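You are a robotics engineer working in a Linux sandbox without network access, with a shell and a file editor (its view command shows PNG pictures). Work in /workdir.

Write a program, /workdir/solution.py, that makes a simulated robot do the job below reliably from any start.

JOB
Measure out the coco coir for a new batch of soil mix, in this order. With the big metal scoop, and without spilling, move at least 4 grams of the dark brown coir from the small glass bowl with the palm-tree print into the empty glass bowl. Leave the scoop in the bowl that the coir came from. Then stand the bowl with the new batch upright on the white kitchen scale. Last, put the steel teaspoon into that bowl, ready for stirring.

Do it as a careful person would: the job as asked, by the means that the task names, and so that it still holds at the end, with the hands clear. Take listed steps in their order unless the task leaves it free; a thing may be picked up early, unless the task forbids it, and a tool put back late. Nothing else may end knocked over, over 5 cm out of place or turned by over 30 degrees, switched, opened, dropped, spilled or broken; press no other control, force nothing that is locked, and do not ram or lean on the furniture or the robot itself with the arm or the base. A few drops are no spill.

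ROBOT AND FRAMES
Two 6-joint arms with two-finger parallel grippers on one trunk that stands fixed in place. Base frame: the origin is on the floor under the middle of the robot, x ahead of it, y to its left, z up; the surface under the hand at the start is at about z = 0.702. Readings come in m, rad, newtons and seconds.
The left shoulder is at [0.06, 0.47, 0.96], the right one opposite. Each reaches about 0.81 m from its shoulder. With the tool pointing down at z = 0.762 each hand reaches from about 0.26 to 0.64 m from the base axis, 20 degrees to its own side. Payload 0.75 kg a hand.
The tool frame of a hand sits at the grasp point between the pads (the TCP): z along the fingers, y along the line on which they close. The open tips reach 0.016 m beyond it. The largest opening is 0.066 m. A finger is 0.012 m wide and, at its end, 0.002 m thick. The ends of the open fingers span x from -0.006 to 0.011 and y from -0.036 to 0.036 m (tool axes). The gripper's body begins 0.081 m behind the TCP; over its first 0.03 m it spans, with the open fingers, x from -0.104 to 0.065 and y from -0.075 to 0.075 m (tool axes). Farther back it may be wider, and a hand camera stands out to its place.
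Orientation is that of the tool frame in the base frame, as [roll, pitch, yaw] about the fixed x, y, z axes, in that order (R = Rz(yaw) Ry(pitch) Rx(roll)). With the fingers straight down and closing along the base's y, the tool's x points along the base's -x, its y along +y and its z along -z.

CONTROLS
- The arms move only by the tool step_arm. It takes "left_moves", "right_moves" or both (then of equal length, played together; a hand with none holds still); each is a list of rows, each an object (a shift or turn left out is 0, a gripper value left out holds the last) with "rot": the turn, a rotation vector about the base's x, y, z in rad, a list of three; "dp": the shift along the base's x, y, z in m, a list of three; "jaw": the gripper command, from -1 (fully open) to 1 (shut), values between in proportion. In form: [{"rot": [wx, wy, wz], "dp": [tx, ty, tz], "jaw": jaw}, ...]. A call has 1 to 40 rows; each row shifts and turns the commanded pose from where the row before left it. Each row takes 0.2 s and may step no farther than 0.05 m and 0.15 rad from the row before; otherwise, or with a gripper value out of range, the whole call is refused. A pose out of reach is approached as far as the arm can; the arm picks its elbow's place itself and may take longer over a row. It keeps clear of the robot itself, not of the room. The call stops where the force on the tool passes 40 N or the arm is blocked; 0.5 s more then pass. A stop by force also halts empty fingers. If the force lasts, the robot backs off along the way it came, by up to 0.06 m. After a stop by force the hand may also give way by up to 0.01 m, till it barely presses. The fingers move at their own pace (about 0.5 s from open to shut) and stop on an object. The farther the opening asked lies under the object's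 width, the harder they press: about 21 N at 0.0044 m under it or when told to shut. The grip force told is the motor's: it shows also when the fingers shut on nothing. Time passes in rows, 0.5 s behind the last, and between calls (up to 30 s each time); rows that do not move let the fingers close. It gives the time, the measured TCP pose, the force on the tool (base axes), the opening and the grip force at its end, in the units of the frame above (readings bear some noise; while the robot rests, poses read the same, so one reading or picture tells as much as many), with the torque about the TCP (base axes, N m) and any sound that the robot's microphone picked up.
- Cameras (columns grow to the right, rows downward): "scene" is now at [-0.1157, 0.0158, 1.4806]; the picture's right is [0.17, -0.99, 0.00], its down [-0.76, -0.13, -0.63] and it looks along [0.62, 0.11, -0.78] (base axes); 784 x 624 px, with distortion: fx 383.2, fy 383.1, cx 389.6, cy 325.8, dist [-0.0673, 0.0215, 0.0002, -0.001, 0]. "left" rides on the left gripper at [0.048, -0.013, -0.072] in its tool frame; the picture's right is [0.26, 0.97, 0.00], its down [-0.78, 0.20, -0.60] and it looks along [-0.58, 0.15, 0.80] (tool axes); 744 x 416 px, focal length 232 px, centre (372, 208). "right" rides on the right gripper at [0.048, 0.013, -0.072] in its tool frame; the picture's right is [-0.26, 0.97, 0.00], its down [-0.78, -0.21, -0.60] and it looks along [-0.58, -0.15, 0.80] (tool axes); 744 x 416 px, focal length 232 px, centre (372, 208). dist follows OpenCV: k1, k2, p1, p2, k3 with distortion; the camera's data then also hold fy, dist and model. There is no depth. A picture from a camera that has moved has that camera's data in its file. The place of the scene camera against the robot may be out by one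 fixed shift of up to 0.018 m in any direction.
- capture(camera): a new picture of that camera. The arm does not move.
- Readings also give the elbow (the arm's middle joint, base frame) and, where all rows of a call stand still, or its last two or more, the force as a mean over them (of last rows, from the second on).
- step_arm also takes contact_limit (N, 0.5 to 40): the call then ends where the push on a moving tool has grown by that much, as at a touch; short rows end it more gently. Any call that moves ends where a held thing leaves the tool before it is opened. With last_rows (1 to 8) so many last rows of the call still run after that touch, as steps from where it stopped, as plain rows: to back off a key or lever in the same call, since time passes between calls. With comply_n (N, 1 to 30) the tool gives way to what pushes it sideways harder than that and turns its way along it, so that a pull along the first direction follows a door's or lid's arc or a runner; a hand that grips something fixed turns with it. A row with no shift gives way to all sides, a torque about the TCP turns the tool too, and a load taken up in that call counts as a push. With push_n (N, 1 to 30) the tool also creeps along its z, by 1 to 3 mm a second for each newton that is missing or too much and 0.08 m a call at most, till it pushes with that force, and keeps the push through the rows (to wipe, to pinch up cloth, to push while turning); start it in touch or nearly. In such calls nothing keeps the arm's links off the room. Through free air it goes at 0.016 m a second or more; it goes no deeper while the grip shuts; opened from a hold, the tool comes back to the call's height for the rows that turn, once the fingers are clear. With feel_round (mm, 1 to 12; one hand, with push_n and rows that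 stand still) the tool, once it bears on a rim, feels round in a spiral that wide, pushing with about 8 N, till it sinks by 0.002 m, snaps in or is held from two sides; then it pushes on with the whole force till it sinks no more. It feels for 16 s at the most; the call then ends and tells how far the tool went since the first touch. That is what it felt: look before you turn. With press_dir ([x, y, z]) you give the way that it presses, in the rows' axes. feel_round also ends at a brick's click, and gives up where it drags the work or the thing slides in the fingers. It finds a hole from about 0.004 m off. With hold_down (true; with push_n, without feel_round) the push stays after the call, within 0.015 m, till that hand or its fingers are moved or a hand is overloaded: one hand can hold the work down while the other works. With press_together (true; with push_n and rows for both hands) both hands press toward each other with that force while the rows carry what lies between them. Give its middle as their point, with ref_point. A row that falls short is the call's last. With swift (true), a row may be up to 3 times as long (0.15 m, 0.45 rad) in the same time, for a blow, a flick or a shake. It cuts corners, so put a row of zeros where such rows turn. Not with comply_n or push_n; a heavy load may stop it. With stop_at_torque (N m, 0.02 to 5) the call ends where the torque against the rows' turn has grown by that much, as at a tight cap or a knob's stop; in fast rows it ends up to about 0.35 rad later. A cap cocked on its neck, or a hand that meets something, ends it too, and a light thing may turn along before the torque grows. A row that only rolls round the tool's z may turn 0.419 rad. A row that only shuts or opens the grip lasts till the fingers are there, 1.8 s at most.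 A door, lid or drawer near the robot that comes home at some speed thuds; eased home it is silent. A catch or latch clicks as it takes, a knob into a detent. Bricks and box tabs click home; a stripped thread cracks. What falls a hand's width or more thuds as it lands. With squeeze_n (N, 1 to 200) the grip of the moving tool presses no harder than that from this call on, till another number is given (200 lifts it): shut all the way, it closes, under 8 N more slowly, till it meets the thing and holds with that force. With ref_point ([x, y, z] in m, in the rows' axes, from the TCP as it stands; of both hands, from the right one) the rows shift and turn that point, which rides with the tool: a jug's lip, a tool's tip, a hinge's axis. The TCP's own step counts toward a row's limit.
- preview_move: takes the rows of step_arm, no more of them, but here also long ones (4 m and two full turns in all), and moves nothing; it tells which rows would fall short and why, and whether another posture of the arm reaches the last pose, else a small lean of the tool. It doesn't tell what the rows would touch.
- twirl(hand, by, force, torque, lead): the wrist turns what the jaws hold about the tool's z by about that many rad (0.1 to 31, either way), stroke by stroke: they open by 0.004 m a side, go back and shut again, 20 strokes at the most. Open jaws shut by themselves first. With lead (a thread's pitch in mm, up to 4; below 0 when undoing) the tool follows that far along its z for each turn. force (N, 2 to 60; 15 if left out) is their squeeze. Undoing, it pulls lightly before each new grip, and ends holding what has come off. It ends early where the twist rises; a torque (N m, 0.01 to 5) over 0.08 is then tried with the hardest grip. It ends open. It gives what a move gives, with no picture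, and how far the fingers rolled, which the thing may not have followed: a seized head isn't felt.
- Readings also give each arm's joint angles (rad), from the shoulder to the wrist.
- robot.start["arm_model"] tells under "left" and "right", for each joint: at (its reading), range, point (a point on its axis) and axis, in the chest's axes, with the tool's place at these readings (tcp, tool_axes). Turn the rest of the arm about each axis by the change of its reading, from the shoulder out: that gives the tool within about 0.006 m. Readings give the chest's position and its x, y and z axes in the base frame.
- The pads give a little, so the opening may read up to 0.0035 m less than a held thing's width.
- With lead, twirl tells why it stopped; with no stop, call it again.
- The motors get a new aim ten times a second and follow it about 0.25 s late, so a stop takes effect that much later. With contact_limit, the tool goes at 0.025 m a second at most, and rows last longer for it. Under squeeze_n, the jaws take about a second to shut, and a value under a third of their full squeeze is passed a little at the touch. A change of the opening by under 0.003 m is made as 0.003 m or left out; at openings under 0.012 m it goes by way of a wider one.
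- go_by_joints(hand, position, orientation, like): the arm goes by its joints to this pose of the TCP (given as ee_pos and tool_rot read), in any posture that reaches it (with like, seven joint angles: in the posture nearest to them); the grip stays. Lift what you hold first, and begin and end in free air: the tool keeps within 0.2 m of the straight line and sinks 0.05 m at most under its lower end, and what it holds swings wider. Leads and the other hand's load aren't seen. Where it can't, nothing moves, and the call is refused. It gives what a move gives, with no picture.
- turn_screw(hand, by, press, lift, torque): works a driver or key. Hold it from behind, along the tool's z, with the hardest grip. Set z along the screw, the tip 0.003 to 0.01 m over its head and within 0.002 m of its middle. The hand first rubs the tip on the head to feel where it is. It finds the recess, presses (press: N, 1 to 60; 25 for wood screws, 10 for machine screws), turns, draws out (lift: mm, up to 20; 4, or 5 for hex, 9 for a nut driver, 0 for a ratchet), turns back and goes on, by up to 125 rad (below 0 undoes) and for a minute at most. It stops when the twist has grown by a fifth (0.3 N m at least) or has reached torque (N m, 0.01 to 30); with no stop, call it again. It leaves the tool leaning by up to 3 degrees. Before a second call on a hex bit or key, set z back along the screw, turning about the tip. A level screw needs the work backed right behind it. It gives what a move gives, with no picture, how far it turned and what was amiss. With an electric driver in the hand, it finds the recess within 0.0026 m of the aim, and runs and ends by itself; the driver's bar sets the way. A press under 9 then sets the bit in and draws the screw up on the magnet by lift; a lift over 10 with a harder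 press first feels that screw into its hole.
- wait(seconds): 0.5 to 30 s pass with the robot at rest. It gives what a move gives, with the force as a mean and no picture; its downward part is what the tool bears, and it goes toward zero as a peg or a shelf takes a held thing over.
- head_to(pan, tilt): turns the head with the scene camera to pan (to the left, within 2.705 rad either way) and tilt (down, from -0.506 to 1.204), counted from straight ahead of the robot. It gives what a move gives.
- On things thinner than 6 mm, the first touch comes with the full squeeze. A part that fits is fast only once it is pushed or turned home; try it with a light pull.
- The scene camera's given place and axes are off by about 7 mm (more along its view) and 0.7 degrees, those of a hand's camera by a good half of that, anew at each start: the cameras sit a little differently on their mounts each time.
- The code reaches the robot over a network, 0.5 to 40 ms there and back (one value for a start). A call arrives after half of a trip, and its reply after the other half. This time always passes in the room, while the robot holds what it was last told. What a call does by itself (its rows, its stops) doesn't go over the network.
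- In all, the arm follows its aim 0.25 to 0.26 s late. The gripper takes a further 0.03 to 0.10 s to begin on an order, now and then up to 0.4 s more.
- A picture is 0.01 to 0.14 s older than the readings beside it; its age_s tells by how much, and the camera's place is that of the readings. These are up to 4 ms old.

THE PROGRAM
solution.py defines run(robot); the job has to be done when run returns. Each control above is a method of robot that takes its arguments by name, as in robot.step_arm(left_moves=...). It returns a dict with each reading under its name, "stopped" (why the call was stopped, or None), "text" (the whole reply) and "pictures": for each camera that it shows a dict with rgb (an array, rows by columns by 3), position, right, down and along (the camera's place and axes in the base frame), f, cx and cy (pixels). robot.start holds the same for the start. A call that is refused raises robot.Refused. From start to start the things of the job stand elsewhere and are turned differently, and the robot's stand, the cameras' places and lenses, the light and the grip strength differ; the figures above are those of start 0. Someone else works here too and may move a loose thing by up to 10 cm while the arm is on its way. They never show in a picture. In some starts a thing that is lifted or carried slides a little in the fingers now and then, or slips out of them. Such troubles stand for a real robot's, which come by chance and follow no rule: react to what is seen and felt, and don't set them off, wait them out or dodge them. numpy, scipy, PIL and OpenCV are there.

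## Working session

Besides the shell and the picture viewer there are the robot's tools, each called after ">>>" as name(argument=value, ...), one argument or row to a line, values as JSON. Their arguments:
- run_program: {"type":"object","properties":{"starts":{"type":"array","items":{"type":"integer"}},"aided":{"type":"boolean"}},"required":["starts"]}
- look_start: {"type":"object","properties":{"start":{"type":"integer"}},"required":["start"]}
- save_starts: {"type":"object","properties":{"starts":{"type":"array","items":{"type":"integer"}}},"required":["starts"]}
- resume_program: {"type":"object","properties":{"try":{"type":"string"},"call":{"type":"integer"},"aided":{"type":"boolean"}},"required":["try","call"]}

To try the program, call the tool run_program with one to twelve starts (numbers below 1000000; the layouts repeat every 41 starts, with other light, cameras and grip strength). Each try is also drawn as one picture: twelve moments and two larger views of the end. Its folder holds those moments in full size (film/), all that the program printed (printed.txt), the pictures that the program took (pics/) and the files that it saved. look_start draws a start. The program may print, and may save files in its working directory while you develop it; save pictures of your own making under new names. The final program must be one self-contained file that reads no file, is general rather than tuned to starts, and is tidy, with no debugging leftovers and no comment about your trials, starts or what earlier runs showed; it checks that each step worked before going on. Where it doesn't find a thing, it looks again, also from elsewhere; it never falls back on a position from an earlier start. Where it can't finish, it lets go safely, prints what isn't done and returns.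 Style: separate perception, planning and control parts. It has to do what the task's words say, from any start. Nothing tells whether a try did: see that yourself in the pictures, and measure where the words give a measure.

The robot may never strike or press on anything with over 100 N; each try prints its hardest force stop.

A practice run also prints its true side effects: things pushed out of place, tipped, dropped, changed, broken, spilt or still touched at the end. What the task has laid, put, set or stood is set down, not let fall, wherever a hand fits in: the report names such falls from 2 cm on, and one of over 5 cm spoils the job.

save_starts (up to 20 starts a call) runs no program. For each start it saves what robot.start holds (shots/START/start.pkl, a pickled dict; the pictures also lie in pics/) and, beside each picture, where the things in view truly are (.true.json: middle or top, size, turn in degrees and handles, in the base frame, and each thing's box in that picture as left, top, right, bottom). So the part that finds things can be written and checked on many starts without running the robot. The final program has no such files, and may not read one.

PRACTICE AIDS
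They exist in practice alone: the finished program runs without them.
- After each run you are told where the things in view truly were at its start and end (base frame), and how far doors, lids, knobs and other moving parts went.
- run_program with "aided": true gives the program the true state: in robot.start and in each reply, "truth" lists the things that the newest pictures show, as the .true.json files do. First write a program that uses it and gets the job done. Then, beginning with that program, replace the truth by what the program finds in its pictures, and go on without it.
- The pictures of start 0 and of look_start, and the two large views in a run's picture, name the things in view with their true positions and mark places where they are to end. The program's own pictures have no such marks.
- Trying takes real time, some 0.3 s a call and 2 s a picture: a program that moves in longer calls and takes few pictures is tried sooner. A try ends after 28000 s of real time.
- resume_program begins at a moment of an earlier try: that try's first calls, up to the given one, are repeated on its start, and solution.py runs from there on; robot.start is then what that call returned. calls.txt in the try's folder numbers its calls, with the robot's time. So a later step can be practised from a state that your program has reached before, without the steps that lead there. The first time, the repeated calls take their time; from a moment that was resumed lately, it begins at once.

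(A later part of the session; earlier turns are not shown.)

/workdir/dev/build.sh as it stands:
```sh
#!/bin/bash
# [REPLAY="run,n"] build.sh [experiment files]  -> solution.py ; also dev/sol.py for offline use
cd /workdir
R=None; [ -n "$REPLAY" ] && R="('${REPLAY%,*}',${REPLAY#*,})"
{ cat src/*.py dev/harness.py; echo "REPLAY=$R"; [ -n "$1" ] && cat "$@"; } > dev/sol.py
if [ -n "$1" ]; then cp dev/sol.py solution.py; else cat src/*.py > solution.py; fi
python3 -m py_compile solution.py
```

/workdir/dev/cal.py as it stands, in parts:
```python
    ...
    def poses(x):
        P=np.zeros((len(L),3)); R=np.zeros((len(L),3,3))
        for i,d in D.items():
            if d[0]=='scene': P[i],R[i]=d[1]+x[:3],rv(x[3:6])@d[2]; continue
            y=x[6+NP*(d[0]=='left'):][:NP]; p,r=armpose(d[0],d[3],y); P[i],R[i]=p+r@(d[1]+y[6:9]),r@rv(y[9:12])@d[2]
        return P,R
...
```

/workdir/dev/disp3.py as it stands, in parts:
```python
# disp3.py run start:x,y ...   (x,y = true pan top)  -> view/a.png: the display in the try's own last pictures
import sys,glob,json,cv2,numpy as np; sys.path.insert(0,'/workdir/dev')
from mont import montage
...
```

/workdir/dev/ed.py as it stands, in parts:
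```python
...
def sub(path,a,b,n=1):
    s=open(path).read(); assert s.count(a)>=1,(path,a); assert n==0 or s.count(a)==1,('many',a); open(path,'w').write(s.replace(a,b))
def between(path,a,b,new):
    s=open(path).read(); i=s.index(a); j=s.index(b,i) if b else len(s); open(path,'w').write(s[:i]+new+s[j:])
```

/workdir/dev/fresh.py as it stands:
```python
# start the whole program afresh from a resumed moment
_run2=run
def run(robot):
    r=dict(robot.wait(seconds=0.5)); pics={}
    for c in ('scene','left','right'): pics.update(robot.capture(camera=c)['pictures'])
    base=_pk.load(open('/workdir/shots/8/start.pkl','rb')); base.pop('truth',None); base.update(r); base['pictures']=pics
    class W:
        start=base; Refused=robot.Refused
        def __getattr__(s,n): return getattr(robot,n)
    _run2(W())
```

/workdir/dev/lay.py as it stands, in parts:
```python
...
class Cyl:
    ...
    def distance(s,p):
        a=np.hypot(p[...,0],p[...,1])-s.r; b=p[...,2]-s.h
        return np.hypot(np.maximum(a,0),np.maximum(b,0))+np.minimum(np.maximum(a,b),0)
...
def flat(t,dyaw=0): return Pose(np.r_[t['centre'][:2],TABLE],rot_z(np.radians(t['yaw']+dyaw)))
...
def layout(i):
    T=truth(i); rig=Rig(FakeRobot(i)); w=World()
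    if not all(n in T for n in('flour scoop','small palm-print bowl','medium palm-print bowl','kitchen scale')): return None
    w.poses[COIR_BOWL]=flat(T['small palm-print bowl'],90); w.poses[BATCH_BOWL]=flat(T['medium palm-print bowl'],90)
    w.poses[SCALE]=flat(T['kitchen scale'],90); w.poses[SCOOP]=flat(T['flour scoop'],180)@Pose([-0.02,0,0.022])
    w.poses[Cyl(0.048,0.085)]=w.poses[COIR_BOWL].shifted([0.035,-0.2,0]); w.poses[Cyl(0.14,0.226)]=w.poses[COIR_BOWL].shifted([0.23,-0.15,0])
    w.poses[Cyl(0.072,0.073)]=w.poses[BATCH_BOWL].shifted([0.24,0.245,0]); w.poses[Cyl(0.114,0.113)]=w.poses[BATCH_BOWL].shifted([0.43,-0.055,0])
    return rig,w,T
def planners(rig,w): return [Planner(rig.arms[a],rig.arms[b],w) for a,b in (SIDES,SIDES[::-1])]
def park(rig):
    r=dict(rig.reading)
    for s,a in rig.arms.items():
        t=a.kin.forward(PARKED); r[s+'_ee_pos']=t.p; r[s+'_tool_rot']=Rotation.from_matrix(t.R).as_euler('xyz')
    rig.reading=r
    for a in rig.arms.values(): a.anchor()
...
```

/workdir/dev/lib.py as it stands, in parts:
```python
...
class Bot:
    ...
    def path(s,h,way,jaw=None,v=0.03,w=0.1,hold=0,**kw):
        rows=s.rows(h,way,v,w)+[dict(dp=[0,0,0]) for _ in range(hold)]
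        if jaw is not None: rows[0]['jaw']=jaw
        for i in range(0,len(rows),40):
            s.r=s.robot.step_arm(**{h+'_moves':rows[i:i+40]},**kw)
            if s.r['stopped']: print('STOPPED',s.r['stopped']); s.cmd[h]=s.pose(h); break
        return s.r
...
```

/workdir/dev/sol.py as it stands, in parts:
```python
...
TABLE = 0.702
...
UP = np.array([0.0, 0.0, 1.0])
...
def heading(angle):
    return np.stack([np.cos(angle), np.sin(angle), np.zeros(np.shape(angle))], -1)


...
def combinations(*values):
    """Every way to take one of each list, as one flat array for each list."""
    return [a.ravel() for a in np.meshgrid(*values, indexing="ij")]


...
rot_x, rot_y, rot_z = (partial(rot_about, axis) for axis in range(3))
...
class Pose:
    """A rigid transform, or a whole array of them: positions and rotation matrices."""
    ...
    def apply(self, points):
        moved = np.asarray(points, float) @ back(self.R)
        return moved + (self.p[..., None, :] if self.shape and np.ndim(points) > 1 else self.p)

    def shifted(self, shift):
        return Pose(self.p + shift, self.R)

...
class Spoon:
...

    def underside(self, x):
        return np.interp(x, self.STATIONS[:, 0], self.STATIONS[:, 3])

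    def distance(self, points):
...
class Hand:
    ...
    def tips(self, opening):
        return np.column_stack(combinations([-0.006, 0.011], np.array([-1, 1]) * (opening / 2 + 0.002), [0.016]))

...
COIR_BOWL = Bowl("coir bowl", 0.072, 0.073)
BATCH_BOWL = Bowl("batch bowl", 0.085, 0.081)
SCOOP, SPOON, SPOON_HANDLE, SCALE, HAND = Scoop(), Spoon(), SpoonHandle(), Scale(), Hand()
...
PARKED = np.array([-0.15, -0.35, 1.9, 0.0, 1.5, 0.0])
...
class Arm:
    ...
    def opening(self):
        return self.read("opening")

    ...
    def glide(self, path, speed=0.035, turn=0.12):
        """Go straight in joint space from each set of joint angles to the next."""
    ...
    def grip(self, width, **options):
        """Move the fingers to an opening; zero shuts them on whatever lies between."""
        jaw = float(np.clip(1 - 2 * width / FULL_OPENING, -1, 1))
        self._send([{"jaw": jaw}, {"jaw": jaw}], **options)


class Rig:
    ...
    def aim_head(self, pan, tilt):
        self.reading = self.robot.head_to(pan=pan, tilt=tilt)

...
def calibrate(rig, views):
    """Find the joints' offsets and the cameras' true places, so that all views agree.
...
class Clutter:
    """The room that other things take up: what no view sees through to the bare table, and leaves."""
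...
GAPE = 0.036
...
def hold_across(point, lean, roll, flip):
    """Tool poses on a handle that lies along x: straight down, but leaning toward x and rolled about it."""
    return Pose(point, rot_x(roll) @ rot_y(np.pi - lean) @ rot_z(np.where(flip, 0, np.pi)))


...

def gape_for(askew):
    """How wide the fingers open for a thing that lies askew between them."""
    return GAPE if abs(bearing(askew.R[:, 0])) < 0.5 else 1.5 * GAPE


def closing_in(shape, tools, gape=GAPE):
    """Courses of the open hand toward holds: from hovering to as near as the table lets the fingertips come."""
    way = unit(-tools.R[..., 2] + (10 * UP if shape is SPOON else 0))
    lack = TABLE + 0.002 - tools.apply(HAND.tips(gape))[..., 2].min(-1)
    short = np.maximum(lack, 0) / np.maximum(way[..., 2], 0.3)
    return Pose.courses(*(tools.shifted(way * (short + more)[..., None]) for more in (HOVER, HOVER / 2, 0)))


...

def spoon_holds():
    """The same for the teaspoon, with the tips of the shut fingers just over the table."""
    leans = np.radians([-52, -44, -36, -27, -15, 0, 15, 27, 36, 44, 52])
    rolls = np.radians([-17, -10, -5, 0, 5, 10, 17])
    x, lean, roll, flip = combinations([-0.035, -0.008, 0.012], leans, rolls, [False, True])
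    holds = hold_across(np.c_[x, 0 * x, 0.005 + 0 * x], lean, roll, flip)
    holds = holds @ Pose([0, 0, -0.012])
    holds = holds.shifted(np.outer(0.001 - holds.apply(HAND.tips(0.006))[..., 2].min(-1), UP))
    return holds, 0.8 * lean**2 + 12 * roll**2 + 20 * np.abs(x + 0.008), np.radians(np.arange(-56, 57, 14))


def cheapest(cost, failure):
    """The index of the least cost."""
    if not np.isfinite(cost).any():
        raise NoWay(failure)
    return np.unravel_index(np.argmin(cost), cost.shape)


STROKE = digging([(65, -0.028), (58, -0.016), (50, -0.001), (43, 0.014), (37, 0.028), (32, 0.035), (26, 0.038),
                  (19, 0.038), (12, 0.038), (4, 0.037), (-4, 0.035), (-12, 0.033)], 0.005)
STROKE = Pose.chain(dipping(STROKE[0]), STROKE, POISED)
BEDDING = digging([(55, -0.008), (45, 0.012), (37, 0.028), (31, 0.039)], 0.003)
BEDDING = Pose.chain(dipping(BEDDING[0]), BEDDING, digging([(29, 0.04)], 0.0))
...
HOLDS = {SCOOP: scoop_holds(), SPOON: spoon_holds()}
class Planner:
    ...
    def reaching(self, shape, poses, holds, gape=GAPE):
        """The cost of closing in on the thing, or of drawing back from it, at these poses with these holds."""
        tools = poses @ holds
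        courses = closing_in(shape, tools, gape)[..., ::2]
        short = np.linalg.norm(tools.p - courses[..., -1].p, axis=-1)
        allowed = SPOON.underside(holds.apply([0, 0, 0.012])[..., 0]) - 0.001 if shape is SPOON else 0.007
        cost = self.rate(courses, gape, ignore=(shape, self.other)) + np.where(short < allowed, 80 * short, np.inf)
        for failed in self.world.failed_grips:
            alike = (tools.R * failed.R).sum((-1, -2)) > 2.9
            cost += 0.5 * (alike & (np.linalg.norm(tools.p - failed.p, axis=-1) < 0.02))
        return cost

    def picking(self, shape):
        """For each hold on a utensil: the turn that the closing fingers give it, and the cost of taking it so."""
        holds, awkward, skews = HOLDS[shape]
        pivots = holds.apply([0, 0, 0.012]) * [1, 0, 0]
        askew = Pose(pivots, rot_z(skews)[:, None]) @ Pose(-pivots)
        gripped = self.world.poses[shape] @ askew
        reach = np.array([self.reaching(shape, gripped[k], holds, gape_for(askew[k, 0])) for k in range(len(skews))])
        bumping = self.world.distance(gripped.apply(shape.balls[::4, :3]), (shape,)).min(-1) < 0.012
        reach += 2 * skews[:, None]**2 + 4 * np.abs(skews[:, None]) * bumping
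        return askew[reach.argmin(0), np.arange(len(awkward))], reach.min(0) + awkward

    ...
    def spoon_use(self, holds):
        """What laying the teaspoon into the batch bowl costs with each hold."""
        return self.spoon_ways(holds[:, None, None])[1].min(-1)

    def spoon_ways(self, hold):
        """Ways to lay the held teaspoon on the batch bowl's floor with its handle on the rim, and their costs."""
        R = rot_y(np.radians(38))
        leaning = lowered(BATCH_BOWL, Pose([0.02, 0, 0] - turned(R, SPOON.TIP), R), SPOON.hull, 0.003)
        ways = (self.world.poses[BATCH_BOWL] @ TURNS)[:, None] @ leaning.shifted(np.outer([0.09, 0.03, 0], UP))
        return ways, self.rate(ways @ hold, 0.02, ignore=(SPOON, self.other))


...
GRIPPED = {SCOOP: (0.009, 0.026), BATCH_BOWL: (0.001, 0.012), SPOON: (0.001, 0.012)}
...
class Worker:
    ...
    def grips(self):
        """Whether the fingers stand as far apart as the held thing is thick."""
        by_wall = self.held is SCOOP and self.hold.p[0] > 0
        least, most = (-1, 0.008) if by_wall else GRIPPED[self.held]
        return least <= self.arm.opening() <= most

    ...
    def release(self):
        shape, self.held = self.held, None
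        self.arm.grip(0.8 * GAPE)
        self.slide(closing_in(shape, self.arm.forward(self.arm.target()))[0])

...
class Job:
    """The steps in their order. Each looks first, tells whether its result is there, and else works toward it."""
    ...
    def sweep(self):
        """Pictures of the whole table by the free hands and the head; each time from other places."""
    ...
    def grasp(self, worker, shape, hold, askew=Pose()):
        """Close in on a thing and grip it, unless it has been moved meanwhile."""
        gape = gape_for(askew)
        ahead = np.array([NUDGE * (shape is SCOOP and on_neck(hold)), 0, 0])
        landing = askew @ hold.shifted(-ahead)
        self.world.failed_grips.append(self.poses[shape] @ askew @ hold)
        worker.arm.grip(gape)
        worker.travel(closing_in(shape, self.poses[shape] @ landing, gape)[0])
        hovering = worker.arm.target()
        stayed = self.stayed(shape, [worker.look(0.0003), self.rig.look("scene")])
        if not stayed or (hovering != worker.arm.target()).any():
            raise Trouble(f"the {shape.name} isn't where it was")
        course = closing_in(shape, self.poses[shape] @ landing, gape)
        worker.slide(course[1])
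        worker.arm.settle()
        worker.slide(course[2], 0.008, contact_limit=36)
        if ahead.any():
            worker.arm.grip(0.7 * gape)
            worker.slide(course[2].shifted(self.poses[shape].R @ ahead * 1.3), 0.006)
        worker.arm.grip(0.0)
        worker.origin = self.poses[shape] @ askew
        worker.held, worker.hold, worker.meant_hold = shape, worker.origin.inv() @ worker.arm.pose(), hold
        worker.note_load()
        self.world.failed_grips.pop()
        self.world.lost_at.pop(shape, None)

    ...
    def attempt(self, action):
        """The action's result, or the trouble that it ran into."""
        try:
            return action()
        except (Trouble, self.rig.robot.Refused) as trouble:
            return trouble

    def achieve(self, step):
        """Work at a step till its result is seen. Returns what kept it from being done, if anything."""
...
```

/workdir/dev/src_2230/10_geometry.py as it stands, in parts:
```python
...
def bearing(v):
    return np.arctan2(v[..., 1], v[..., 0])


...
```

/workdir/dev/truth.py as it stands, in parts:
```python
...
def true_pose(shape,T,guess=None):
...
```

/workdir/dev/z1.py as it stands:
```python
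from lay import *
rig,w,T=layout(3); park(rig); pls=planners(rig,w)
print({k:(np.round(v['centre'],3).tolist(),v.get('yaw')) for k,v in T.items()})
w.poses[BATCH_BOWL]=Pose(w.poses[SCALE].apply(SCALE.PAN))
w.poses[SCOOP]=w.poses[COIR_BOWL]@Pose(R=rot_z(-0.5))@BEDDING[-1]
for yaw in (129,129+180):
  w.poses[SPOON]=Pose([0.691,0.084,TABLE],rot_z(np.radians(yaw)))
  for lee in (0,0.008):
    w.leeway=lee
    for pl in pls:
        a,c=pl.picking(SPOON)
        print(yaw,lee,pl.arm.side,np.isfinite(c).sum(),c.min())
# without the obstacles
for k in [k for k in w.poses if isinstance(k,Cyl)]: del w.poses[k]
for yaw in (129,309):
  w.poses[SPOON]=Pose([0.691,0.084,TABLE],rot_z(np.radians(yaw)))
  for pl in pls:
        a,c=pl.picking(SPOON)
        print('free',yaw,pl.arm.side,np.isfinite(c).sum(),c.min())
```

```bash
cd /workdir && export OMP_NUM_THREADS=1 OPENBLAS_NUM_THREADS=1 && sed -i "s/^print({k:.*/print({k:(v.get('centre',v.get('top')),v.get('yaw')) for k,v in T.items()})/" dev/z1.py && python3 dev/z1.py
```

```text
{'flour scoop': ([0.33, -0.227, 0.723], -124.0), 'small palm-print bowl': ([0.51, -0.12, 0.738], -90.0), 'medium palm-print bowl': ([0.42, 0.05, 0.742], -90.0), 'kitchen scale pan': ([0.388, 0.24, 0.72], -90.0), 'teaspoon': ([0.606, 0.088, 0.709], 127.0), 'kitchen scale tare button': ([0.284, 0.185, 0.721], None), 'kitchen scale': ([0.37, 0.24, 0.711], -90.0), 'small nursery pot': ([0.545, -0.32, 0.744], -90.0)}
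129 0 right 0 inf
129 0 left 0 inf
129 0.008 right 0 inf
129 0.008 left 0 inf
309 0 right 0 inf
309 0 left 3 5.209260454126416
309 0.008 right 0 inf
309 0.008 left 5 4.409889472972347
free 129 right 0 inf
free 129 left 0 inf
free 309 right 0 inf
free 309 left 5 2.8450152314946253
```

View /workdir/runs/054_start454/pics/407_left.png

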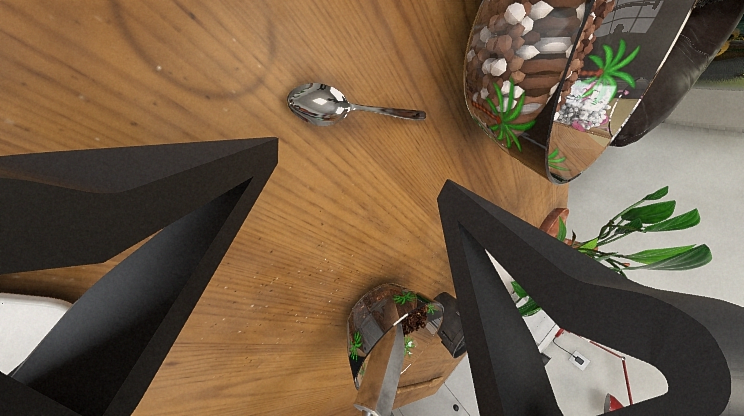

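```bash
cd /workdir && export OMP_NUM_THREADS=1 OPENBLAS_NUM_THREADS=1 && cat > dev/z2.py <<'E'
# which moved teaspoons can't be taken?
from lay import *
import time
tot=bad=0
for i in map(int,sys.argv[1:]):
    L=layout(i)
    if L is None or 'teaspoon' not in L[2]: print(i,'none'); continue
    rig,w,T=L; park(rig); pls=planners(rig,w)
    w.poses[BATCH_BOWL]=Pose(w.poses[SCALE].apply(SCALE.PAN))
    w.poses[SCOOP]=w.poses[COIR_BOWL]@Pose(R=rot_z(-0.5))@BEDDING[-1]
    P0=flat(T['teaspoon']); out=[]
    for d in (0.06,0.1):
      for a in np.radians(np.arange(0,360,45)):
        Q=P0.shifted(d*heading(a))
        if w.distance(Q.apply(SPOON.hull),(SPOON,)).min()<0.003: out.append('-'); continue
        w.poses[SPOON]=Q; r='X'
        for lee in (0,0.008):
            w.leeway=lee
            if any(np.isfinite(pl.picking(SPOON)[1]).any() for pl in pls[::-1]): r='.' if lee==0 else 'l'; break
        tot+=1; bad+=r=='X'
        out.append(r if r!='X' else f' X({Q.p[0]:.2f},{Q.p[1]:.2f})')
    print(i,P0.p[:2].round(2),T['teaspoon']['yaw'],''.join(out),flush=True)
print(bad,tot)
E
(time python3 dev/z2.py $(seq 0 20) > /tmp/z2a.txt) 2>&1 | grep real & python3 dev/z2.py $(seq 21 40) > /tmp/z2b.txt; wait; cat /tmp/z2a.txt /tmp/z2b.txt
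```

```text
real	0m40.544s
0 [0.55 0.1 ] 19.0 ........-......-
1 [ 0.55 -0.06] 84.0 ........l..-.--l
2 [0.53 0.1 ] -90.0 .-.--...--.--...
3 [0.61 0.09] 127.0 ........-...... X(0.68,0.02)
4 [0.59 0.11] -135.0 ........ X(0.69,0.11).--... X(0.66,0.04)
5 [0.58 0.04] 21.0 ........ X(0.68,0.04).-....-
6 [0.53 0.1 ] -58.0 ...........--...
7 [0.61 0.09] -163.0 ........ X(0.71,0.09)..... X(0.61,-0.01)-
8 [0.49 0.01] -23.0 ........-..-....
9 [0.6 0.1] -33.0 ........-..-... X(0.67,0.03)
10 [ 0.5  -0.02] -36.0 ........-..-....
11 [0.48 0.05] -90.0 ...--....-.--...
12 [0.56 0.11] 57.0 ................
13 [0.54 0.06] -26.0 ...........-....
14 [ 0.55 -0.05] -150.0 ..............--
15 [0.64 0.15] 103.0 ........-...... X(0.71,0.08)
16 [0.58 0.06] -86.0 ..-..... X(0.68,0.06)--.... X(0.65,-0.01)
17 [0.61 0.16] -176.0 ..-.-...l----...
18 [0.58 0.16] 27.0 ..........-....-
19 [0.57 0.04] 120.0 ........--..... X(0.64,-0.03)
20 [0.53 0.15] -90.0 ...--....-.--...
11 283
21 [0.58 0.13] 22.0 ........-......-
22 [0.62 0.16] 56.0 ........ X(0.72,0.16)...... X(0.69,0.09)
23 [0.54 0.1 ] -45.0 ........-..-....
24 [0.56 0.11] -69.0 -.-.....---.-..-
25 [ 0.54 -0.01] 134.0 ........-..-...l
26 [ 0.57 -0.02] -118.0 ........ X(0.67,-0.02) X(0.64,0.05)......
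27 [0.58 0.08] 144.0 ...-.......-... X(0.65,0.01)
28 [0.58 0.06] -159.0 ........ X(0.68,0.06).-....-
29 [ 0.58 -0.02] -124.0  X(0.64,-0.02) X(0.62,0.02)....- X(0.62,-0.06) X(0.68,-0.02) X(0.65,0.05)...-- X(0.65,-0.09)
30 [0.64 0.2 ] -29.0 .......--......-
31 [0.52 0.23] -97.0 -..---..--.---..
32 [0.55 0.16] -159.0 ..........--....
33 [0.48 0.15] -90.0 ...--....-.--...
34 [0.58 0.12] -81.0 ........-.-.....
35 [0.6  0.16] -158.0 ..........-....-
36 [0.53 0.15] -90.0 ...--....-.--...
37 [0.54 0.05] -59.0 ...........-....
38 [0.6  0.04] 104.0  X(0.66,0.04)...... X(0.64,-0.01)- X(0.67,0.11)-...l X(0.67,-0.03)
39 [0.57 0.06] -133.0 ..-..... X(0.67,0.07).-.... X(0.64,-0.01)
40 [0.54 0.1 ] 178.0 .........--.-..-
18 263
```

```bash
cd /workdir && export OMP_NUM_THREADS=1 OPENBLAS_NUM_THREADS=1 && cat > dev/z3.py <<'E'
from lay import *
import sol
def holds_at(xs,leans=(-52,-44,-36,-27,-15,0,15,27,36,44,52),skew=56,rolls=(-17,-10,-5,0,5,10,17)):
    x, lean, roll, flip = combinations(xs, np.radians(leans), np.radians(rolls), [False, True])
    holds = hold_across(np.c_[x, 0 * x, 0.005 + 0 * x], lean, roll, flip)
    holds = holds @ Pose([0, 0, -0.012])
    holds = holds.shifted(np.outer(0.001 - holds.apply(HAND.tips(0.006))[..., 2].min(-1), UP))
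    return holds, 0*x, np.radians(np.arange(-skew, skew+1, 14))
V={'base':holds_at([-0.035,-0.008,0.012]),'bowl':holds_at([0.05]),'bowl70':holds_at([0.05],skew=70),'end':holds_at([-0.05]),'neck':holds_at([0.021]),'l58':holds_at([-0.035,0.012],leans=(-58,58,-55,55)),
 's70':holds_at([-0.035,-0.008,0.012],skew=70)}
SPOON.underside=lambda x: 0.007+0*x
cases=[]
for l in open('/tmp/z2a.txt').readlines()+open('/tmp/z2b.txt').readlines():
    import re
    for m in re.findall(r'X\(([-\d.]+),([-\d.]+)\)',l): cases.append((int(l.split()[0]),float(m[0]),float(m[1])))
cases.append((3,.691,.084))
for i,x,y in cases:
    rig,w,T=layout(i); park(rig); pls=planners(rig,w); w.leeway=0.008
    w.poses[BATCH_BOWL]=Pose(w.poses[SCALE].apply(SCALE.PAN))
    w.poses[SCOOP]=w.poses[COIR_BOWL]@Pose(R=rot_z(-0.5))@BEDDING[-1]
    w.poses[SPOON]=Pose([x,y,TABLE],flat(T['teaspoon']).R)
    ok=[]
    for n,h in V.items():
        sol.HOLDS[SPOON]=h
        if any(np.isfinite(pl.picking(SPOON)[1]).any() for pl in pls): ok.append(n)
    print(i,x,y,T['teaspoon']['yaw'],'d',[round(np.hypot(x-.06,y-s),3) for s in(-.47,.47)],ok,flush=True)
print(rig.arms['left'].kin.low,rig.arms['left'].kin.high)
E
python3 dev/z3.py; grep -l "teaspoon isn't where" runs/05[1-4]_*/printed.txt | wc -l
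```

```text
3 0.68 0.02 127.0 d [np.float64(0.79), np.float64(0.766)] ['bowl', 'bowl70']
4 0.69 0.11 -135.0 d [np.float64(0.856), np.float64(0.726)] ['bowl', 'bowl70']
4 0.66 0.04 -135.0 d [np.float64(0.787), np.float64(0.738)] []
5 0.68 0.04 21.0 d [np.float64(0.803), np.float64(0.755)] []
7 0.71 0.09 -163.0 d [np.float64(0.858), np.float64(0.753)] []
7 0.61 -0.01 -163.0 d [np.float64(0.717), np.float64(0.73)] ['bowl', 'bowl70', 'neck']
9 0.67 0.03 -33.0 d [np.float64(0.789), np.float64(0.752)] ['base', 'end', 'l58', 's70']
15 0.71 0.08 103.0 d [np.float64(0.851), np.float64(0.758)] []
16 0.68 0.06 -86.0 d [np.float64(0.816), np.float64(0.743)] []
16 0.65 -0.01 -86.0 d [np.float64(0.748), np.float64(0.761)] []
19 0.64 -0.03 120.0 d [np.float64(0.728), np.float64(0.766)] []
22 0.72 0.16 56.0 d [np.float64(0.912), np.float64(0.729)] []
22 0.69 0.09 56.0 d [np.float64(0.843), np.float64(0.736)] []
26 0.67 -0.02 -118.0 d [np.float64(0.758), np.float64(0.782)] ['bowl', 'bowl70']
26 0.64 0.05 -118.0 d [np.float64(0.779), np.float64(0.716)] []
27 0.65 0.01 144.0 d [np.float64(0.761), np.float64(0.748)] ['bowl', 'bowl70']
28 0.68 0.06 -159.0 d [np.float64(0.816), np.float64(0.743)] ['bowl', 'bowl70']
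29 0.64 -0.02 -124.0 d [np.float64(0.734), np.float64(0.759)] []
29 0.62 0.02 -124.0 d [np.float64(0.744), np.float64(0.718)] ['bowl', 'bowl70', 's70']
29 0.62 -0.06 -124.0 d [np.float64(0.694), np.float64(0.771)] ['bowl', 'bowl70']
29 0.68 -0.02 -124.0 d [np.float64(0.766), np.float64(0.79)] []
29 0.65 0.05 -124.0 d [np.float64(0.786), np.float64(0.724)] []
29 0.65 -0.09 -124.0 d [np.float64(0.702), np.float64(0.813)] []
38 0.66 0.04 104.0 d [np.float64(0.787), np.float64(0.738)] ['bowl', 'bowl70']
38 0.64 -0.01 104.0 d [np.float64(0.74), np.float64(0.753)] ['bowl', 'bowl70']
38 0.67 0.11 104.0 d [np.float64(0.842), np.float64(0.708)] []
38 0.67 -0.03 104.0 d [np.float64(0.752), np.float64(0.789)] []
39 0.67 0.07 -133.0 d [np.float64(0.815), np.float64(0.729)] []
39 0.64 -0.01 -133.0 d [np.float64(0.74), np.float64(0.753)] ['bowl', 'bowl70', 'neck']
3 0.691 0.084 127.0 d [np.float64(0.84), np.float64(0.74)] ['bowl', 'bowl70']
[-3.054 -1.815  0.035 -3.054 -1.833 -3.054] [3.054 1.222 3.107 3.054 2.199 3.054]
6
```

```bash
cd /workdir && export OMP_NUM_THREADS=1 OPENBLAS_NUM_THREADS=1 && diff -r src dev/src_2230 && cat > /tmp/e1.py <<'E'
import sys; sys.path.insert(0,'/workdir/dev')
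from ed import *
between(L,'def gape_for(askew):','def closing_in','''def gape_for(shape, hold, askew):
    """How wide the fingers open: wider for a thing that lies askew between them, and for the teaspoon's bowl."""
    wide = (np.abs(bearing(askew.R[..., 0])) > 0.5) | ((shape is SPOON) & on_spoon_bowl(hold))
    return np.where(wide, 1.5 * GAPE, GAPE)


''')
between(L,'def spoon_holds():','def cheapest','''def spoon_holds():
    """The same for the teaspoon, with the tips of the shut fingers just over the table.

    A pinch of its bowl only serves to draw it nearer.
    """
    leans = np.radians([-52, -44, -36, -27, -15, 0, 15, 27, 36, 44, 52])
    rolls = np.radians([-17, -10, -5, 0, 5, 10, 17])
    x, lean, roll, flip = combinations([-0.035, -0.008, 0.012, 0.05], leans, rolls, [False, True])
    holds = hold_across(np.c_[x, 0 * x, 0.005 + 0 * x], lean, roll, flip)
    holds = holds @ Pose([0, 0, -0.012])
    holds = holds.shifted(np.outer(0.001 - holds.apply(HAND.tips(0.006))[..., 2].min(-1), UP))
    awkward = 0.8 * lean**2 + 12 * roll**2 + 20 * np.abs(x + 0.008) + 2 * on_spoon_bowl(holds)
    return holds, awkward, np.radians(np.arange(-56, 57, 14))


def on_spoon_bowl(hold):
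    return hold.p[..., 0] > 0.031


''')
sub(L,'''        allowed = SPOON.underside(holds.apply([0, 0, 0.012])[..., 0]) - 0.001 if shape is SPOON else 0.007
''','''        allowed = SPOON.headroom(holds.apply([0, 0, 0.012])[..., 0]) if shape is SPOON else 0.007
''')
sub(S,'''    def underside(self, x):
        return np.interp(x, self.STATIONS[:, 0], self.STATIONS[:, 3])
''','''    def headroom(self, x):
        """How far the fingertips may stay over their lowest and still catch it there."""
        return np.maximum(np.interp(x, self.STATIONS[:, 0], self.STATIONS[:, 3]) - 0.001, 0.0035)
''')
sub(L,'''        reach = np.array([self.reaching(shape, gripped[k], holds, gape_for(askew[k, 0])) for k in range(len(skews))])
''','''        gapes = gape_for(shape, holds, askew)
        reach = np.empty(gapes.shape)
        for gape in np.unique(gapes):
            turn, hold = np.nonzero(gapes == gape)
            reach[turn, hold] = self.reaching(shape, gripped[turn, hold], holds[hold], gape)
''')
sub(L,'''        return self.spoon_ways(holds[:, None, None])[1].min(-1)
''','''        return np.where(on_spoon_bowl(holds), np.inf, self.spoon_ways(holds[:, None, None])[1].min(-1))
''')
sub(J,'gape = gape_for(askew)','gape = gape_for(shape, hold, askew)')
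sub(J,'''        by_wall = self.held is SCOOP and self.hold.p[0] > 0
        least, most = (-1, 0.008) if by_wall else GRIPPED[self.held]
        return''','''        least, most = GRIPPED[self.held]
        if self.held is SCOOP and self.hold.p[0] > 0:
            least, most = -1, 0.008
        if self.held is SPOON and on_spoon_bowl(self.hold):
            most = 0.042
        return''')
sub(J,'self.arm.grip(0.8 * GAPE)','self.arm.grip(max(0.8 * GAPE, self.arm.opening() + 0.012))')
E
python3 /tmp/e1.py && sed -n '/^class Pose/,/^def combinations/p' src/10_geometry.py | head -90; cat dev/truth.py dev/trace.py dev/harness.py | head -120; grep -n "" runs/054_start454/calls.txt | sed -n 225,275p
```

```text
class Pose:
    """A rigid transform, or a whole array of them: positions and rotation matrices."""

    def __init__(self, p=(0, 0, 0), R=np.eye(3)):
        self.shape = np.broadcast_shapes(np.shape(p)[:-1], np.shape(R)[:-2])
        self.p = np.zeros(self.shape + (3,)) + p
        self.R = np.zeros(self.shape + (3, 3)) + R

    @staticmethod
    def chain(*parts):
        """Single poses and rows of poses, joined to one row."""
        return Pose(np.concatenate([part.p.reshape(-1, 3) for part in parts]),
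                    np.concatenate([part.R.reshape(-1, 3, 3) for part in parts]))

    @staticmethod
    def courses(*stages):
        """Arrays of poses, joined along a new last axis."""
        shape = np.broadcast_shapes(*(stage.shape for stage in stages))
        return Pose(np.stack([np.broadcast_to(stage.p, shape + (3,)) for stage in stages], -2),
                    np.stack([np.broadcast_to(stage.R, shape + (3, 3)) for stage in stages], -3))

    def __getitem__(self, index):
        index = index if isinstance(index, tuple) else (index,)
        return Pose(self.p[index + (slice(None),)], self.R[index + (slice(None),) * 2])

    def __matmul__(self, other):
        return Pose(self.p + turned(self.R, other.p), self.R @ other.R)

    def inv(self):
        return Pose(-turned(back(self.R), self.p), back(self.R))

    def apply(self, points):
        moved = np.asarray(points, float) @ back(self.R)
        return moved + (self.p[..., None, :] if self.shape and np.ndim(points) > 1 else self.p)

    def shifted(self, shift):
        return Pose(self.p + shift, self.R)

    def nudged(self, change):
        """Shifted by the first three numbers and turned by the last three, in its own axes."""
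        return self @ Pose(change[..., :3], rot_exp(change[..., 3:]))

    def toward(self, other, share):
        share = np.asarray(share, float)[..., None]
        turn = rot_exp(share * rot_log(other.R @ back(self.R)))
        return Pose(self.p + share * (other.p - self.p), turn @ self.R)

    def gap(self, other):
        """Distance and angle to another pose."""
        return np.linalg.norm(other.p - self.p, axis=-1), np.linalg.norm(rot_log(other.R @ back(self.R)), axis=-1)


def in_steps(poses, step, turn):
    """A row of poses, with more put between them so that neighbours lie close."""
    dense = [poses[0]]
    for k in range(poses.shape[0] - 1):
        distance, angle = poses[k].gap(poses[k + 1])
        n = int(max(distance / step, angle / turn)) + 1
        dense.append(poses[k].toward(poses[k + 1], np.arange(1, n + 1) / n))
    return Pose.chain(*dense)


class Kinematics:
    """One arm's six joints, from the shoulder out."""

    UPPER, FORE, HAND, CRANK = 0.3059, 0.3, 0.1997, 0.1974

    def __init__(self, side, start):
        model = start["arm_model"][side]
        limits = np.delete(np.array(model["range"]), 2, axis=0)
        self.low, self.high = limits.T
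        self.shoulder = np.array(start["chest position"]) + model["point"][1]
        self.sign = 1 if side == "right" else -1

    def links(self, joints):
        """The elbow's place, the wrist's place and the tool's pose."""
        q = np.moveaxis(joints, -1, 0)
        waist = rot_z(self.sign * q[0])
        fore = waist @ rot_y(q[1] + q[2])
        R = fore @ rot_z(self.sign * q[3]) @ rot_y(q[4]) @ rot_z(self.sign * q[5])
        elbow = self.shoulder + (waist @ rot_y(q[1] + self.CRANK))[..., 2] * self.UPPER
        wrist = elbow + fore[..., 2] * self.FORE
        return elbow, wrist, Pose(wrist + R[..., 2] * self.HAND, R)

    def forward(self, joints):
        return self.links(joints)[2]

    def sag(self, q):
        """How far the joints give under the arm's own weight."""
        level, steep = np.sin(q[1] + q[2]), np.cos(q[1] + q[2])
# truth in place of perception
NAMES={SCOOP:'flour scoop',SPOON:'teaspoon',SCALE:'kitchen scale',COIR_BOWL:'small palm-print bowl',BATCH_BOWL:'medium palm-print bowl'}
def true_pose(shape,T,guess=None):
    t=T[NAMES[shape]]; c=np.array(t['centre']); yaw=np.radians(t['yaw'])
    if shape is SCOOP:
        if t['tilt']<4: return Pose(np.r_[c[:2],c[2]+0.001],rot_z(yaw+np.pi))@Pose([-0.02,0,0],rot_x(np.radians(-10.2)))
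        d=unit(c-t['handles'][0]); R=rot_z(bearing(d))@rot_y(-np.arcsin(d[2])+0.06)
        return Pose(c,R)@Pose([-0.02,0,0.001])
    if shape is SPOON and t['tilt']>10 and t.get('handles'):
        d=unit(c-t['handles'][0]); return Pose(c,rot_z(bearing(d))@rot_y(-np.arcsin(d[2])))@Pose([0,0,-0.007])
    if shape is SPOON: return Pose(c-UP*0.007,rot_z(yaw))
    if shape is SCALE: return Pose(np.r_[c[:2],TABLE],rot_z(yaw+np.pi/2))
    return Pose(np.r_[c[:2],t['foot_top_z'][0]],np.eye(3) if guess is None else rot_z(bearing(guess.R[:,0])))
# logging around the job
def _fmt(T): return 'None' if T is None else f"{np.round(T.p*1000).astype(int)} ypr{np.round(Rotation.from_matrix(T.R).as_euler('ZYX',degrees=True)).astype(int)}"
def _traced(cls,name,after=None):
    f=getattr(cls,name)
    def g(self,*a,**k):
        rob=self.rig.robot; sh=[x.name for x in a if hasattr(x,'name')]
        P(f"[{rob.n} v{len(VIEWS)} t{self.rig.reading['clock']:.0f}]",name,*sh)
        r=f(self,*a,**k)
        if after: after(self,r,*a)
        return r
    setattr(cls,name,g)
def _held(job,r,w,*a):
    t=job.rig.robot.truth.get(NAMES[w.held]); P('   held',w.held.name,'open',round(w.arm.opening(),4),'F',np.round(w.arm.read('contact_force'),0),'hold',_fmt(w.hold),(t['centre'],t['tilt']) if t else '')
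for _n in ('survey','inspect','take','move_load','fill','leave_scoop','weigh','add_spoon'): _traced(Job,_n)
_traced(Job,'grams_in_batch',lambda job,r:(P('   grams',r),print(f'g={r:.1f}',end=' ')))
_attempt=Job.attempt
def _att(s,a):
    r=_attempt(s,a)
    if isinstance(r,Exception): P('   TROUBLE',s.rig.robot.n,r); print('T:',s.rig.robot.n,str(r)[:70])
    return r
Job.attempt=_att
_traced(Job,'grasp',lambda job,r,w,sh,hold,*a:P('   ->',w.arm.side,'open',w.arm.opening(),'planned',_fmt(hold),'err',(w.hold.p-hold.p)*1000)); _traced(Job,'check_hold',_held); _traced(Worker,'release')
FITS=[]; _refine=refine; _last=[]
def refine(*a,**k):
    r=_refine(*a,**k); _last.append(r); return r
def _logged(name):
    f=globals()[name]
    def g(shape,*a):
        _last.clear(); views=a[-1]; before=a[0].get(shape) if isinstance(a[0],dict) else a[0]; t0=_time.process_time()
        args=[{s.name:(T.p,T.R) for s,T in x.items()} if isinstance(x,dict) else (x.p,x.R) for x in a[:-1]]
        r=f(shape,*a); ids=[VIEWS.index(v) for v in views]
        FITS.append((name,shape.name,args,ids,None if r is None else (r.p,r.R)))
        own=[e for p,e in _last if r is not None and np.linalg.norm(p.p-r.p)<1e-9]; far=[e for p,e in _last if len(e) and (r is None or np.linalg.norm(p.apply(shape.MIDDLE)-r.apply(shape.MIDDLE))>0.03)]
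        ev=lambda es:(lambda e:f'{e.mean():.2f}/{len(e)}')(max(es,key=lambda e:(e-0.15).sum())) if es else '-'
        mv='' if r is None or before is None else f"moved {np.round((r.apply(shape.MIDDLE)-before.apply(shape.MIDDLE))*1000).astype(int)} {np.degrees(before.gap(r)[1]):.0f}deg"
        P(f'   #{len(FITS)-1} {name} {shape.name} v{ids[0]}-{ids[-1]} {_fmt(r)} ev {ev(own)} other {ev(far)} {mv} {_time.process_time()-t0:.1f}s')
        return r
    globals()[name]=g
for _n in ('find','locate','in_hand'): _logged(_n)
_take0=Spy._take
def _take(s,r):
    for t in r.get('truth') or []:
        o=s.truth.get(t['name'])
        if o and 'centre' in t and 'button' not in t['name'] and 'tumbler' not in t['name'] and (np.abs(np.array(o['centre'])-t['centre']).max()>0.003 or o.get('tilt')!=t.get('tilt')) and not any(w.held and NAMES[w.held]==t['name'] for w in (JOB[0].workers if JOB else [])):
            P('   MOVED',s.n+1,t['name'],o['centre'],o['yaw'],'->',t['centre'],t['yaw'],'tilt',t['tilt'])
    _take0(s,r)
Spy._take=_take
JOB=[]; _init=Job.__init__
def _job_init(s,robot): _init(s,robot); JOB[:]=[s]
Job.__init__=_job_init
_run=run
def run(robot):
    robot=Spy(robot,REPLAY)
    try: _run(robot)
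    except Exception: P(_tb.format_exc()); print(_tb.format_exc()[-400:])
    finally:
        import resource; P('peak MB',resource.getrusage(resource.RUSAGE_SELF).ru_maxrss//1024,'cpu',round(_time.process_time())); dump(robot,FITS)
def _read_scale(job):
    w=job.left; S=job.poses[SCALE]; pts=S.apply([[-0.1,-0.03,0.018],[-0.07,0.05,0.018],[-0.1,0.05,0.018],[-0.07,-0.03,0.018]])
    try:
        w.travel(w.plan.view(pts,0.2,toward=S.R[:,0]*0.9-UP)[1]); v=w.look()
    except Trouble: return
    a,b=np.meshgrid(np.arange(0.1,-0.12,-0.0007),np.arange(0.09,-0.09,-0.0007),indexing='ij')
    cv2.imwrite('display.png',v.sample(v.rgb,S.apply(np.stack([a,b,0*a+0.018],-1)))[...,::-1])
_weigh=Job.weigh
def _weigh2(job):
    r=_weigh(job)
    if r is True: _read_scale(job)
    return r
Job.weigh=_weigh2

# ---------------- dev harness ----------------
import pickle as _pk, time as _time, os as _os, sys as _sys, traceback as _tb
np.set_printoptions(suppress=True,precision=3,linewidth=200)
_F=open('out.txt','w') if __name__!='sol' else _sys.stdout
def P(*a): print(*a,file=_F,flush=True)
class EndOfLog(BaseException): pass
def _pack(r):
    r=dict(r)
    if r.get('pictures'): r['pictures']={k:dict(p,rgb=cv2.imencode('.png',p['rgb'],[16,1])[1]) for k,p in r['pictures'].items()}
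    return r
def _unpack(r):
    r=dict(r)
    if r.get('pictures'): r['pictures']={k:dict(p,rgb=cv2.imdecode(p['rgb'],1)) for k,p in r['pictures'].items()}
    return r
def _flat(x):
    if isinstance(x,dict): return [v for k in sorted(x) for v in _flat(x[k])]
    if isinstance(x,(list,tuple,np.ndarray)): return [v for e in x for v in _flat(e)]
    return [float(x)] if isinstance(x,(int,float)) else [hash(x)%7]
class Spy:
    """Logs calls; with replay=(run,n) answers the first n calls from that run's log."""
    def __init__(s,robot,replay=None):
        s._r=robot; s.calls=[]; s.truth={}; s.n=0; s.queue=[]; s.warned=False
        s.Refused=robot.Refused if robot else type('Refused',(Exception,),{})
        if replay:
            D=_pk.load(open(f'/workdir/runs/{replay[0]}/log.pkl','rb')); s.start=_unpack(D['start']); s.queue=D['calls'][:replay[1]]
        else: s.start=robot.start
        s._take(s.start)
    def _take(s,r):
        for t in r.get('truth') or []: s.truth[t['name']]=t
    def __getattr__(s,name):
        def g(**kw):
            if s.queue:
                n0,kw0,p=s.queue.pop(0)
                if n0!=name: raise EndOfLog(f'diverged at {s.n+1}: {n0} vs {name}')
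                a,b=_flat(kw0),_flat(kw)
                if not s.warned and (len(a)!=len(b) or np.abs(np.array(a)-b).max()>2e-4): P('replay: other arguments at call',s.n+1); s.warned=True
225:225 471.5 s step_arm
226:226 472.6 s wait
227:227 472.6 s capture
228:228 472.6 s capture
229:229 474.3 s step_arm
230:230 475.3 s wait
231:231 478.1 s step_arm
232:232 479.2 s step_arm
233:233 480.7 s step_arm
234:234 483.1 s step_arm
235:235 484.2 s step_arm
236:236 485.3 s wait
237:237 485.3 s capture
238:238 492.8 s step_arm
239:239 493.8 s wait
240:240 493.8 s capture
241:241 493.8 s capture
242:242 496.9 s step_arm
243:243 497.9 s wait
244:244 497.9 s capture
245:245 506.3 s step_arm
246:246 507.3 s wait
247:247 507.3 s capture
248:248 507.3 s capture
249:249 510.8 s step_arm
250:250 517.0 s step_arm
251:251 518.0 s wait
252:252 518.0 s capture
253:253 518.0 s capture
254:254 520.3 s step_arm
255:255 521.3 s wait
256:256 525.2 s step_arm
257:257 526.3 s step_arm
258:258 527.3 s wait
259:259 527.3 s capture
260:260 534.4 s step_arm
261:261 535.4 s wait
262:262 535.4 s capture
263:263 535.4 s capture
264:264 538.3 s step_arm
265:265 539.3 s wait
266:266 540.4 s step_arm
267:267 541.4 s wait
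268:268 541.4 s capture
269:269 547.7 s step_arm
270:270 548.8 s wait
271:271 548.8 s capture
272:272 548.8 s capture
273:273 552.3 s step_arm
274:274 553.3 s wait
275:275 555.2 s step_arm
```

```bash
cd /workdir && export OMP_NUM_THREADS=1 OPENBLAS_NUM_THREADS=1 && cat > dev/spoononly.py <<'E'
# survey (things from the truth), then only the teaspoon step
def _survey(self):
    for arm in self.rig.arms.values(): arm.glide([PARKED], 0.045, 0.14)
    self.rig.aim_head(0.0, 0.85)
    views = self.sweep(); calibrate(self.rig, views); self.poses.clear()
    for shape in (SCALE, BATCH_BOWL, COIR_BOWL, SCOOP, SPOON): self.poses[shape]=true_pose(shape,self.rig.robot.truth)
    self.world.clutter = Clutter(self.poses, views)
    return True
def _work(self):
    _survey(self); print('result',self.achieve(self.add_spoon))
    for w in self.workers: self.attempt(w.park)
Job.work=_work
_grasp=Job.grasp
def _g(job,w,sh,hold,askew=Pose()):
    print(f"grasp {w.arm.side} x={hold.apply([0,0,0.012])[0]:.3f} skew={np.degrees(bearing(askew.R[:,0])):.0f}",end=' ')
    try: _grasp(job,w,sh,hold,askew)
    finally: print(f"open={w.arm.opening():.4f}")
Job.grasp=_g
E
dev/build.sh dev/truth.py dev/trace.py dev/spoononly.py dev/fresh.py && python3 dev/z1.py | tail -12
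```

```text
129 0 right 0 inf
129 0 left 9 6.26067583676714
129 0.008 right 0 inf
129 0.008 left 12 5.909865498778855
309 0 right 0 inf
309 0 left 3 5.209260454126416
309 0.008 right 0 inf
309 0.008 left 5 4.409889472972347
free 129 right 0 inf
free 129 left 12 4.885189172258597
free 309 right 0 inf
free 309 left 5 2.8450152314946253
```

>>> resume_program(
  try="054_start454",
  call=257,
  aided=true,
)

```text
start 454: the program ran to its end; ended at 818 s after 155 calls; force stops 0; side effects: none; picture: runs/055_start454/film.png
truly, at the start (base frame, m): flour scoop middle [0.33, -0.227, 0.723], turned -124.0 degrees; small palm-print bowl middle [0.51, -0.12, 0.738], turned -90.0 degrees; medium palm-print bowl middle [0.42, 0.05, 0.742], turned -90.0 degrees; kitchen scale pan top [0.388, 0.24, 0.72], turned -90.0 degrees; teaspoon middle [0.606, 0.088, 0.709], turned 127.0 degrees; kitchen scale tare button middle [0.284, 0.185, 0.721], slid to -0.0 (shut 0.0, open 0.002); kitchen scale middle [0.37, 0.24, 0.711], turned -90.0 degrees; small nursery pot middle [0.545, -0.32, 0.744], turned -90.0 degrees
truly, at the end (base frame, m): flour scoop middle [0.468, -0.089, 0.79], turned 151.0 degrees; small palm-print bowl middle [0.51, -0.12, 0.738], turned -90.0 degrees; medium palm-print bowl middle [0.39, 0.236, 0.76], turned -94.0 degrees; kitchen scale pan top [0.388, 0.24, 0.72], turned -90.0 degrees; teaspoon middle [0.375, 0.234, 0.759], turned 20.0 degrees; wooden spoon middle [0.3, -0.6, 0.71], turned -90.0 degrees; plain glass tumbler middle [0.565, 0.425, 0.745], turned -20.0 degrees; small nursery pot middle [0.545, -0.32, 0.744], turned -90.0 degrees; measuring jug middle [0.55, -0.75, 0.774], turned -70.0 degrees;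 kitchen scale middle [0.37, 0.24, 0.711], turned -90.0 degrees
truly, parts that move: kitchen scale tare button slides from 0 (shut) to 2 (open) mm: -0 at the start, -0 to -0 on the way, -0 at the end; left table drawer slides from 0 (shut) to 300 (open) mm: 0 at the start, 0 to 0 on the way, 0 at the end
grasp left x=0.050 skew=42 open=0.0040
grasp left x=0.012 skew=0 open=0.0043
grasp left x=-0.008 skew=0 open=0.0050
result None
```

```bash
cd /workdir && cut -c1-220 runs/055_start454/out.txt | head -60; ls runs/055_start454/pics | tail -40 | tr '\n' ' '; cat dev/mont.py
```

```text
[54 v17 t615] add_spoon
[54 v17 t615] inspect teaspoon
   #0 locate teaspoon v17-19 [692  88 702] ypr[126   0   0] ev - other 0.15/180 moved [1 4 0] 1deg 0.3s
   #1 locate batch bowl v17-19 [391 236 720] ypr[0 0 0] ev 0.35/96 other 0.15/75 moved [1 0 0] 0deg 0.1s
[61 v20 t636] take teaspoon
[61 v20 t636] grasp teaspoon
   #2 locate teaspoon v20-21 [694  85 702] ypr[125   0   0] ev - other 0.39/47 moved [ 2 -3  0] 1deg 0.2s
   MOVED 70 teaspoon [0.691, 0.084, 0.709] 129.0 -> [0.72, 0.13, 0.721] -178.0 tilt 63
   -> left open 0.004 planned [57  0 20] ypr[  0  36 180] err [-5.235 -2.339  8.306]
[73 v22 t659] release
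   MOVED 74 teaspoon [0.48, 0.141, 0.722] -124.0 -> [0.484, 0.141, 0.709] -123.0 tilt 18
[75 v22 t662] add_spoon
[75 v22 t662] inspect teaspoon
   #3 locate teaspoon v22-24 [486 143 702] ypr[-125    0    0] ev - other 0.30/157 moved [-5 15 -2] 11deg 0.3s
   #4 locate batch bowl v22-24 [391 235 720] ypr[0 0 0] ev 0.52/112 other 0.13/79 moved [ 0 -1  0] 0deg 0.2s
[83 v25 t679] take teaspoon
[83 v25 t679] grasp teaspoon
   MOVED 85 flour scoop [0.468, -0.089, 0.79] 151.0 -> [0.468, -0.089, 0.79] 151.0 tilt 37
   #5 locate teaspoon v25-26 [486 143 702] ypr[-124    0    0] ev - other 0.07/63 moved [0 0 0] 1deg 0.2s
   MOVED 92 teaspoon [0.484, 0.141, 0.709] -123.0 -> [0.486, 0.14, 0.709] -124.0 tilt 0
   -> left open 0.0043 planned [15  1 20] ypr[ -1  15 175] err [-0.024  0.918  3.484]
[95 v27 t707] release
[97 v27 t710] add_spoon
[97 v27 t710] inspect teaspoon
   #6 locate teaspoon v27-29 [325  20 704] ypr[-149    0    0] ev - other 0.30/251 moved [ 1 -2  0] 1deg 0.3s
   #7 locate batch bowl v27-29 [392 235 720] ypr[0 0 0] ev 0.41/137 other 0.10/56 moved [0 0 0] 0deg 0.2s
[105 v30 t723] take teaspoon
[105 v30 t723] grasp teaspoon
   #8 locate teaspoon v30-31 [326  20 704] ypr[-150    0    0] ev - other 0.34/120 moved [1 0 0] 0deg 0.3s
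   MOVED 114 teaspoon [0.323, 0.02, 0.709] -150.0 -> [0.325, 0.014, 0.71] -154.0 tilt 15
   -> left open 0.005 planned [-11  -1  18] ypr[  -1  -15 -175] err [-0.364  4.679  3.124]
[115 v32 t741] check_hold batch bowl
   held teaspoon open 0.0018 F [ 4. -5. -4.] hold [-11   4  22] ypr[  -2  -15 -174] ([0.328, 0.014, 0.831], 83)
   #9 locate batch bowl v32-35 [393 236 720] ypr[0 0 0] ev 0.39/214 other 0.08/248 moved [1 0 0] 0deg 0.3s
[126 v36 t770] check_hold batch bowl
   held teaspoon open 0.0018 F [ 6. -3. -4.] hold [-11   4  22] ypr[  -2  -15 -174] ([0.359, 0.227, 0.866], 90)
   #10 locate batch bowl v36-39 [393 235 720] ypr[0 0 0] ev 0.36/323 other 0.10/324 moved [0 0 0] 0deg 0.3s
[140 v40 t799] release
   MOVED 141 teaspoon [0.357, 0.227, 0.773] 1.0 -> [0.375, 0.234, 0.759] 20.0 tilt 45
[142 v40 t801] add_spoon
[142 v40 t801] inspect teaspoon
   #11 locate teaspoon v40-42 [386 245 743] ypr[32 25  0] ev - other 0.43/162 moved [ 30  20 -27] 22deg 0.3s
   #12 locate batch bowl v40-42 [392 236 720] ypr[0 0 0] ev 0.52/219 other 0.07/171 moved [-1  0  0] 0deg 0.2s
peak MB 345 cpu 30
386_left.json 386_left.png 387_scene.json 387_scene.png 391_left.json 391_left.png 392_scene.json 392_scene.png 405_left.json 405_left.png 408_left.json 408_left.png 409_scene.json 409_scene.png 413_left.json 413_left.png 414_scene.json 414_scene.png 422_right.json 422_right.png 425_right.json 425_right.png 428_left.json 428_left.png 429_scene.json 429_scene.png 433_right.json 433_right.png 437_right.json 437_right.png 440_left.json 440_left.png 441_scene.json 441_scene.png 450_left.json 450_left.png 453_left.json 453_left.png 454_scene.json 454_scene.png import sys, cv2, numpy as np
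def montage(ims, cols, out, scale=1.0, labels=None):
    ims=[cv2.resize(i,None,fx=scale,fy=scale,interpolation=cv2.INTER_AREA if scale<1 else cv2.INTER_CUBIC) if scale!=1 else i.copy() for i in ims]
    h=max(i.shape[0] for i in ims); w=max(i.shape[1] for i in ims)
    rows=(len(ims)+cols-1)//cols
    M=np.zeros((rows*h,cols*w,3),np.uint8)
    for k,i in enumerate(ims):
        if i.ndim==2: i=cv2.cvtColor(i,cv2.COLOR_GRAY2BGR)
        if labels is not None: cv2.putText(i,str(labels[k]),(3,14),0,0.5,(0,255,255),1)
        M[(k//cols)*h:(k//cols)*h+i.shape[0],(k%cols)*w:(k%cols)*w+i.shape[1]]=i
    cv2.imwrite(out,M)
if __name__=='__main__':
    out,cols,scale=sys.argv[1],int(sys.argv[2]),float(sys.argv[3])
    montage([cv2.imread(f) for f in sys.argv[4:]],cols,out,scale,[f.split('/')[-1] for f in sys.argv[4:]])
```

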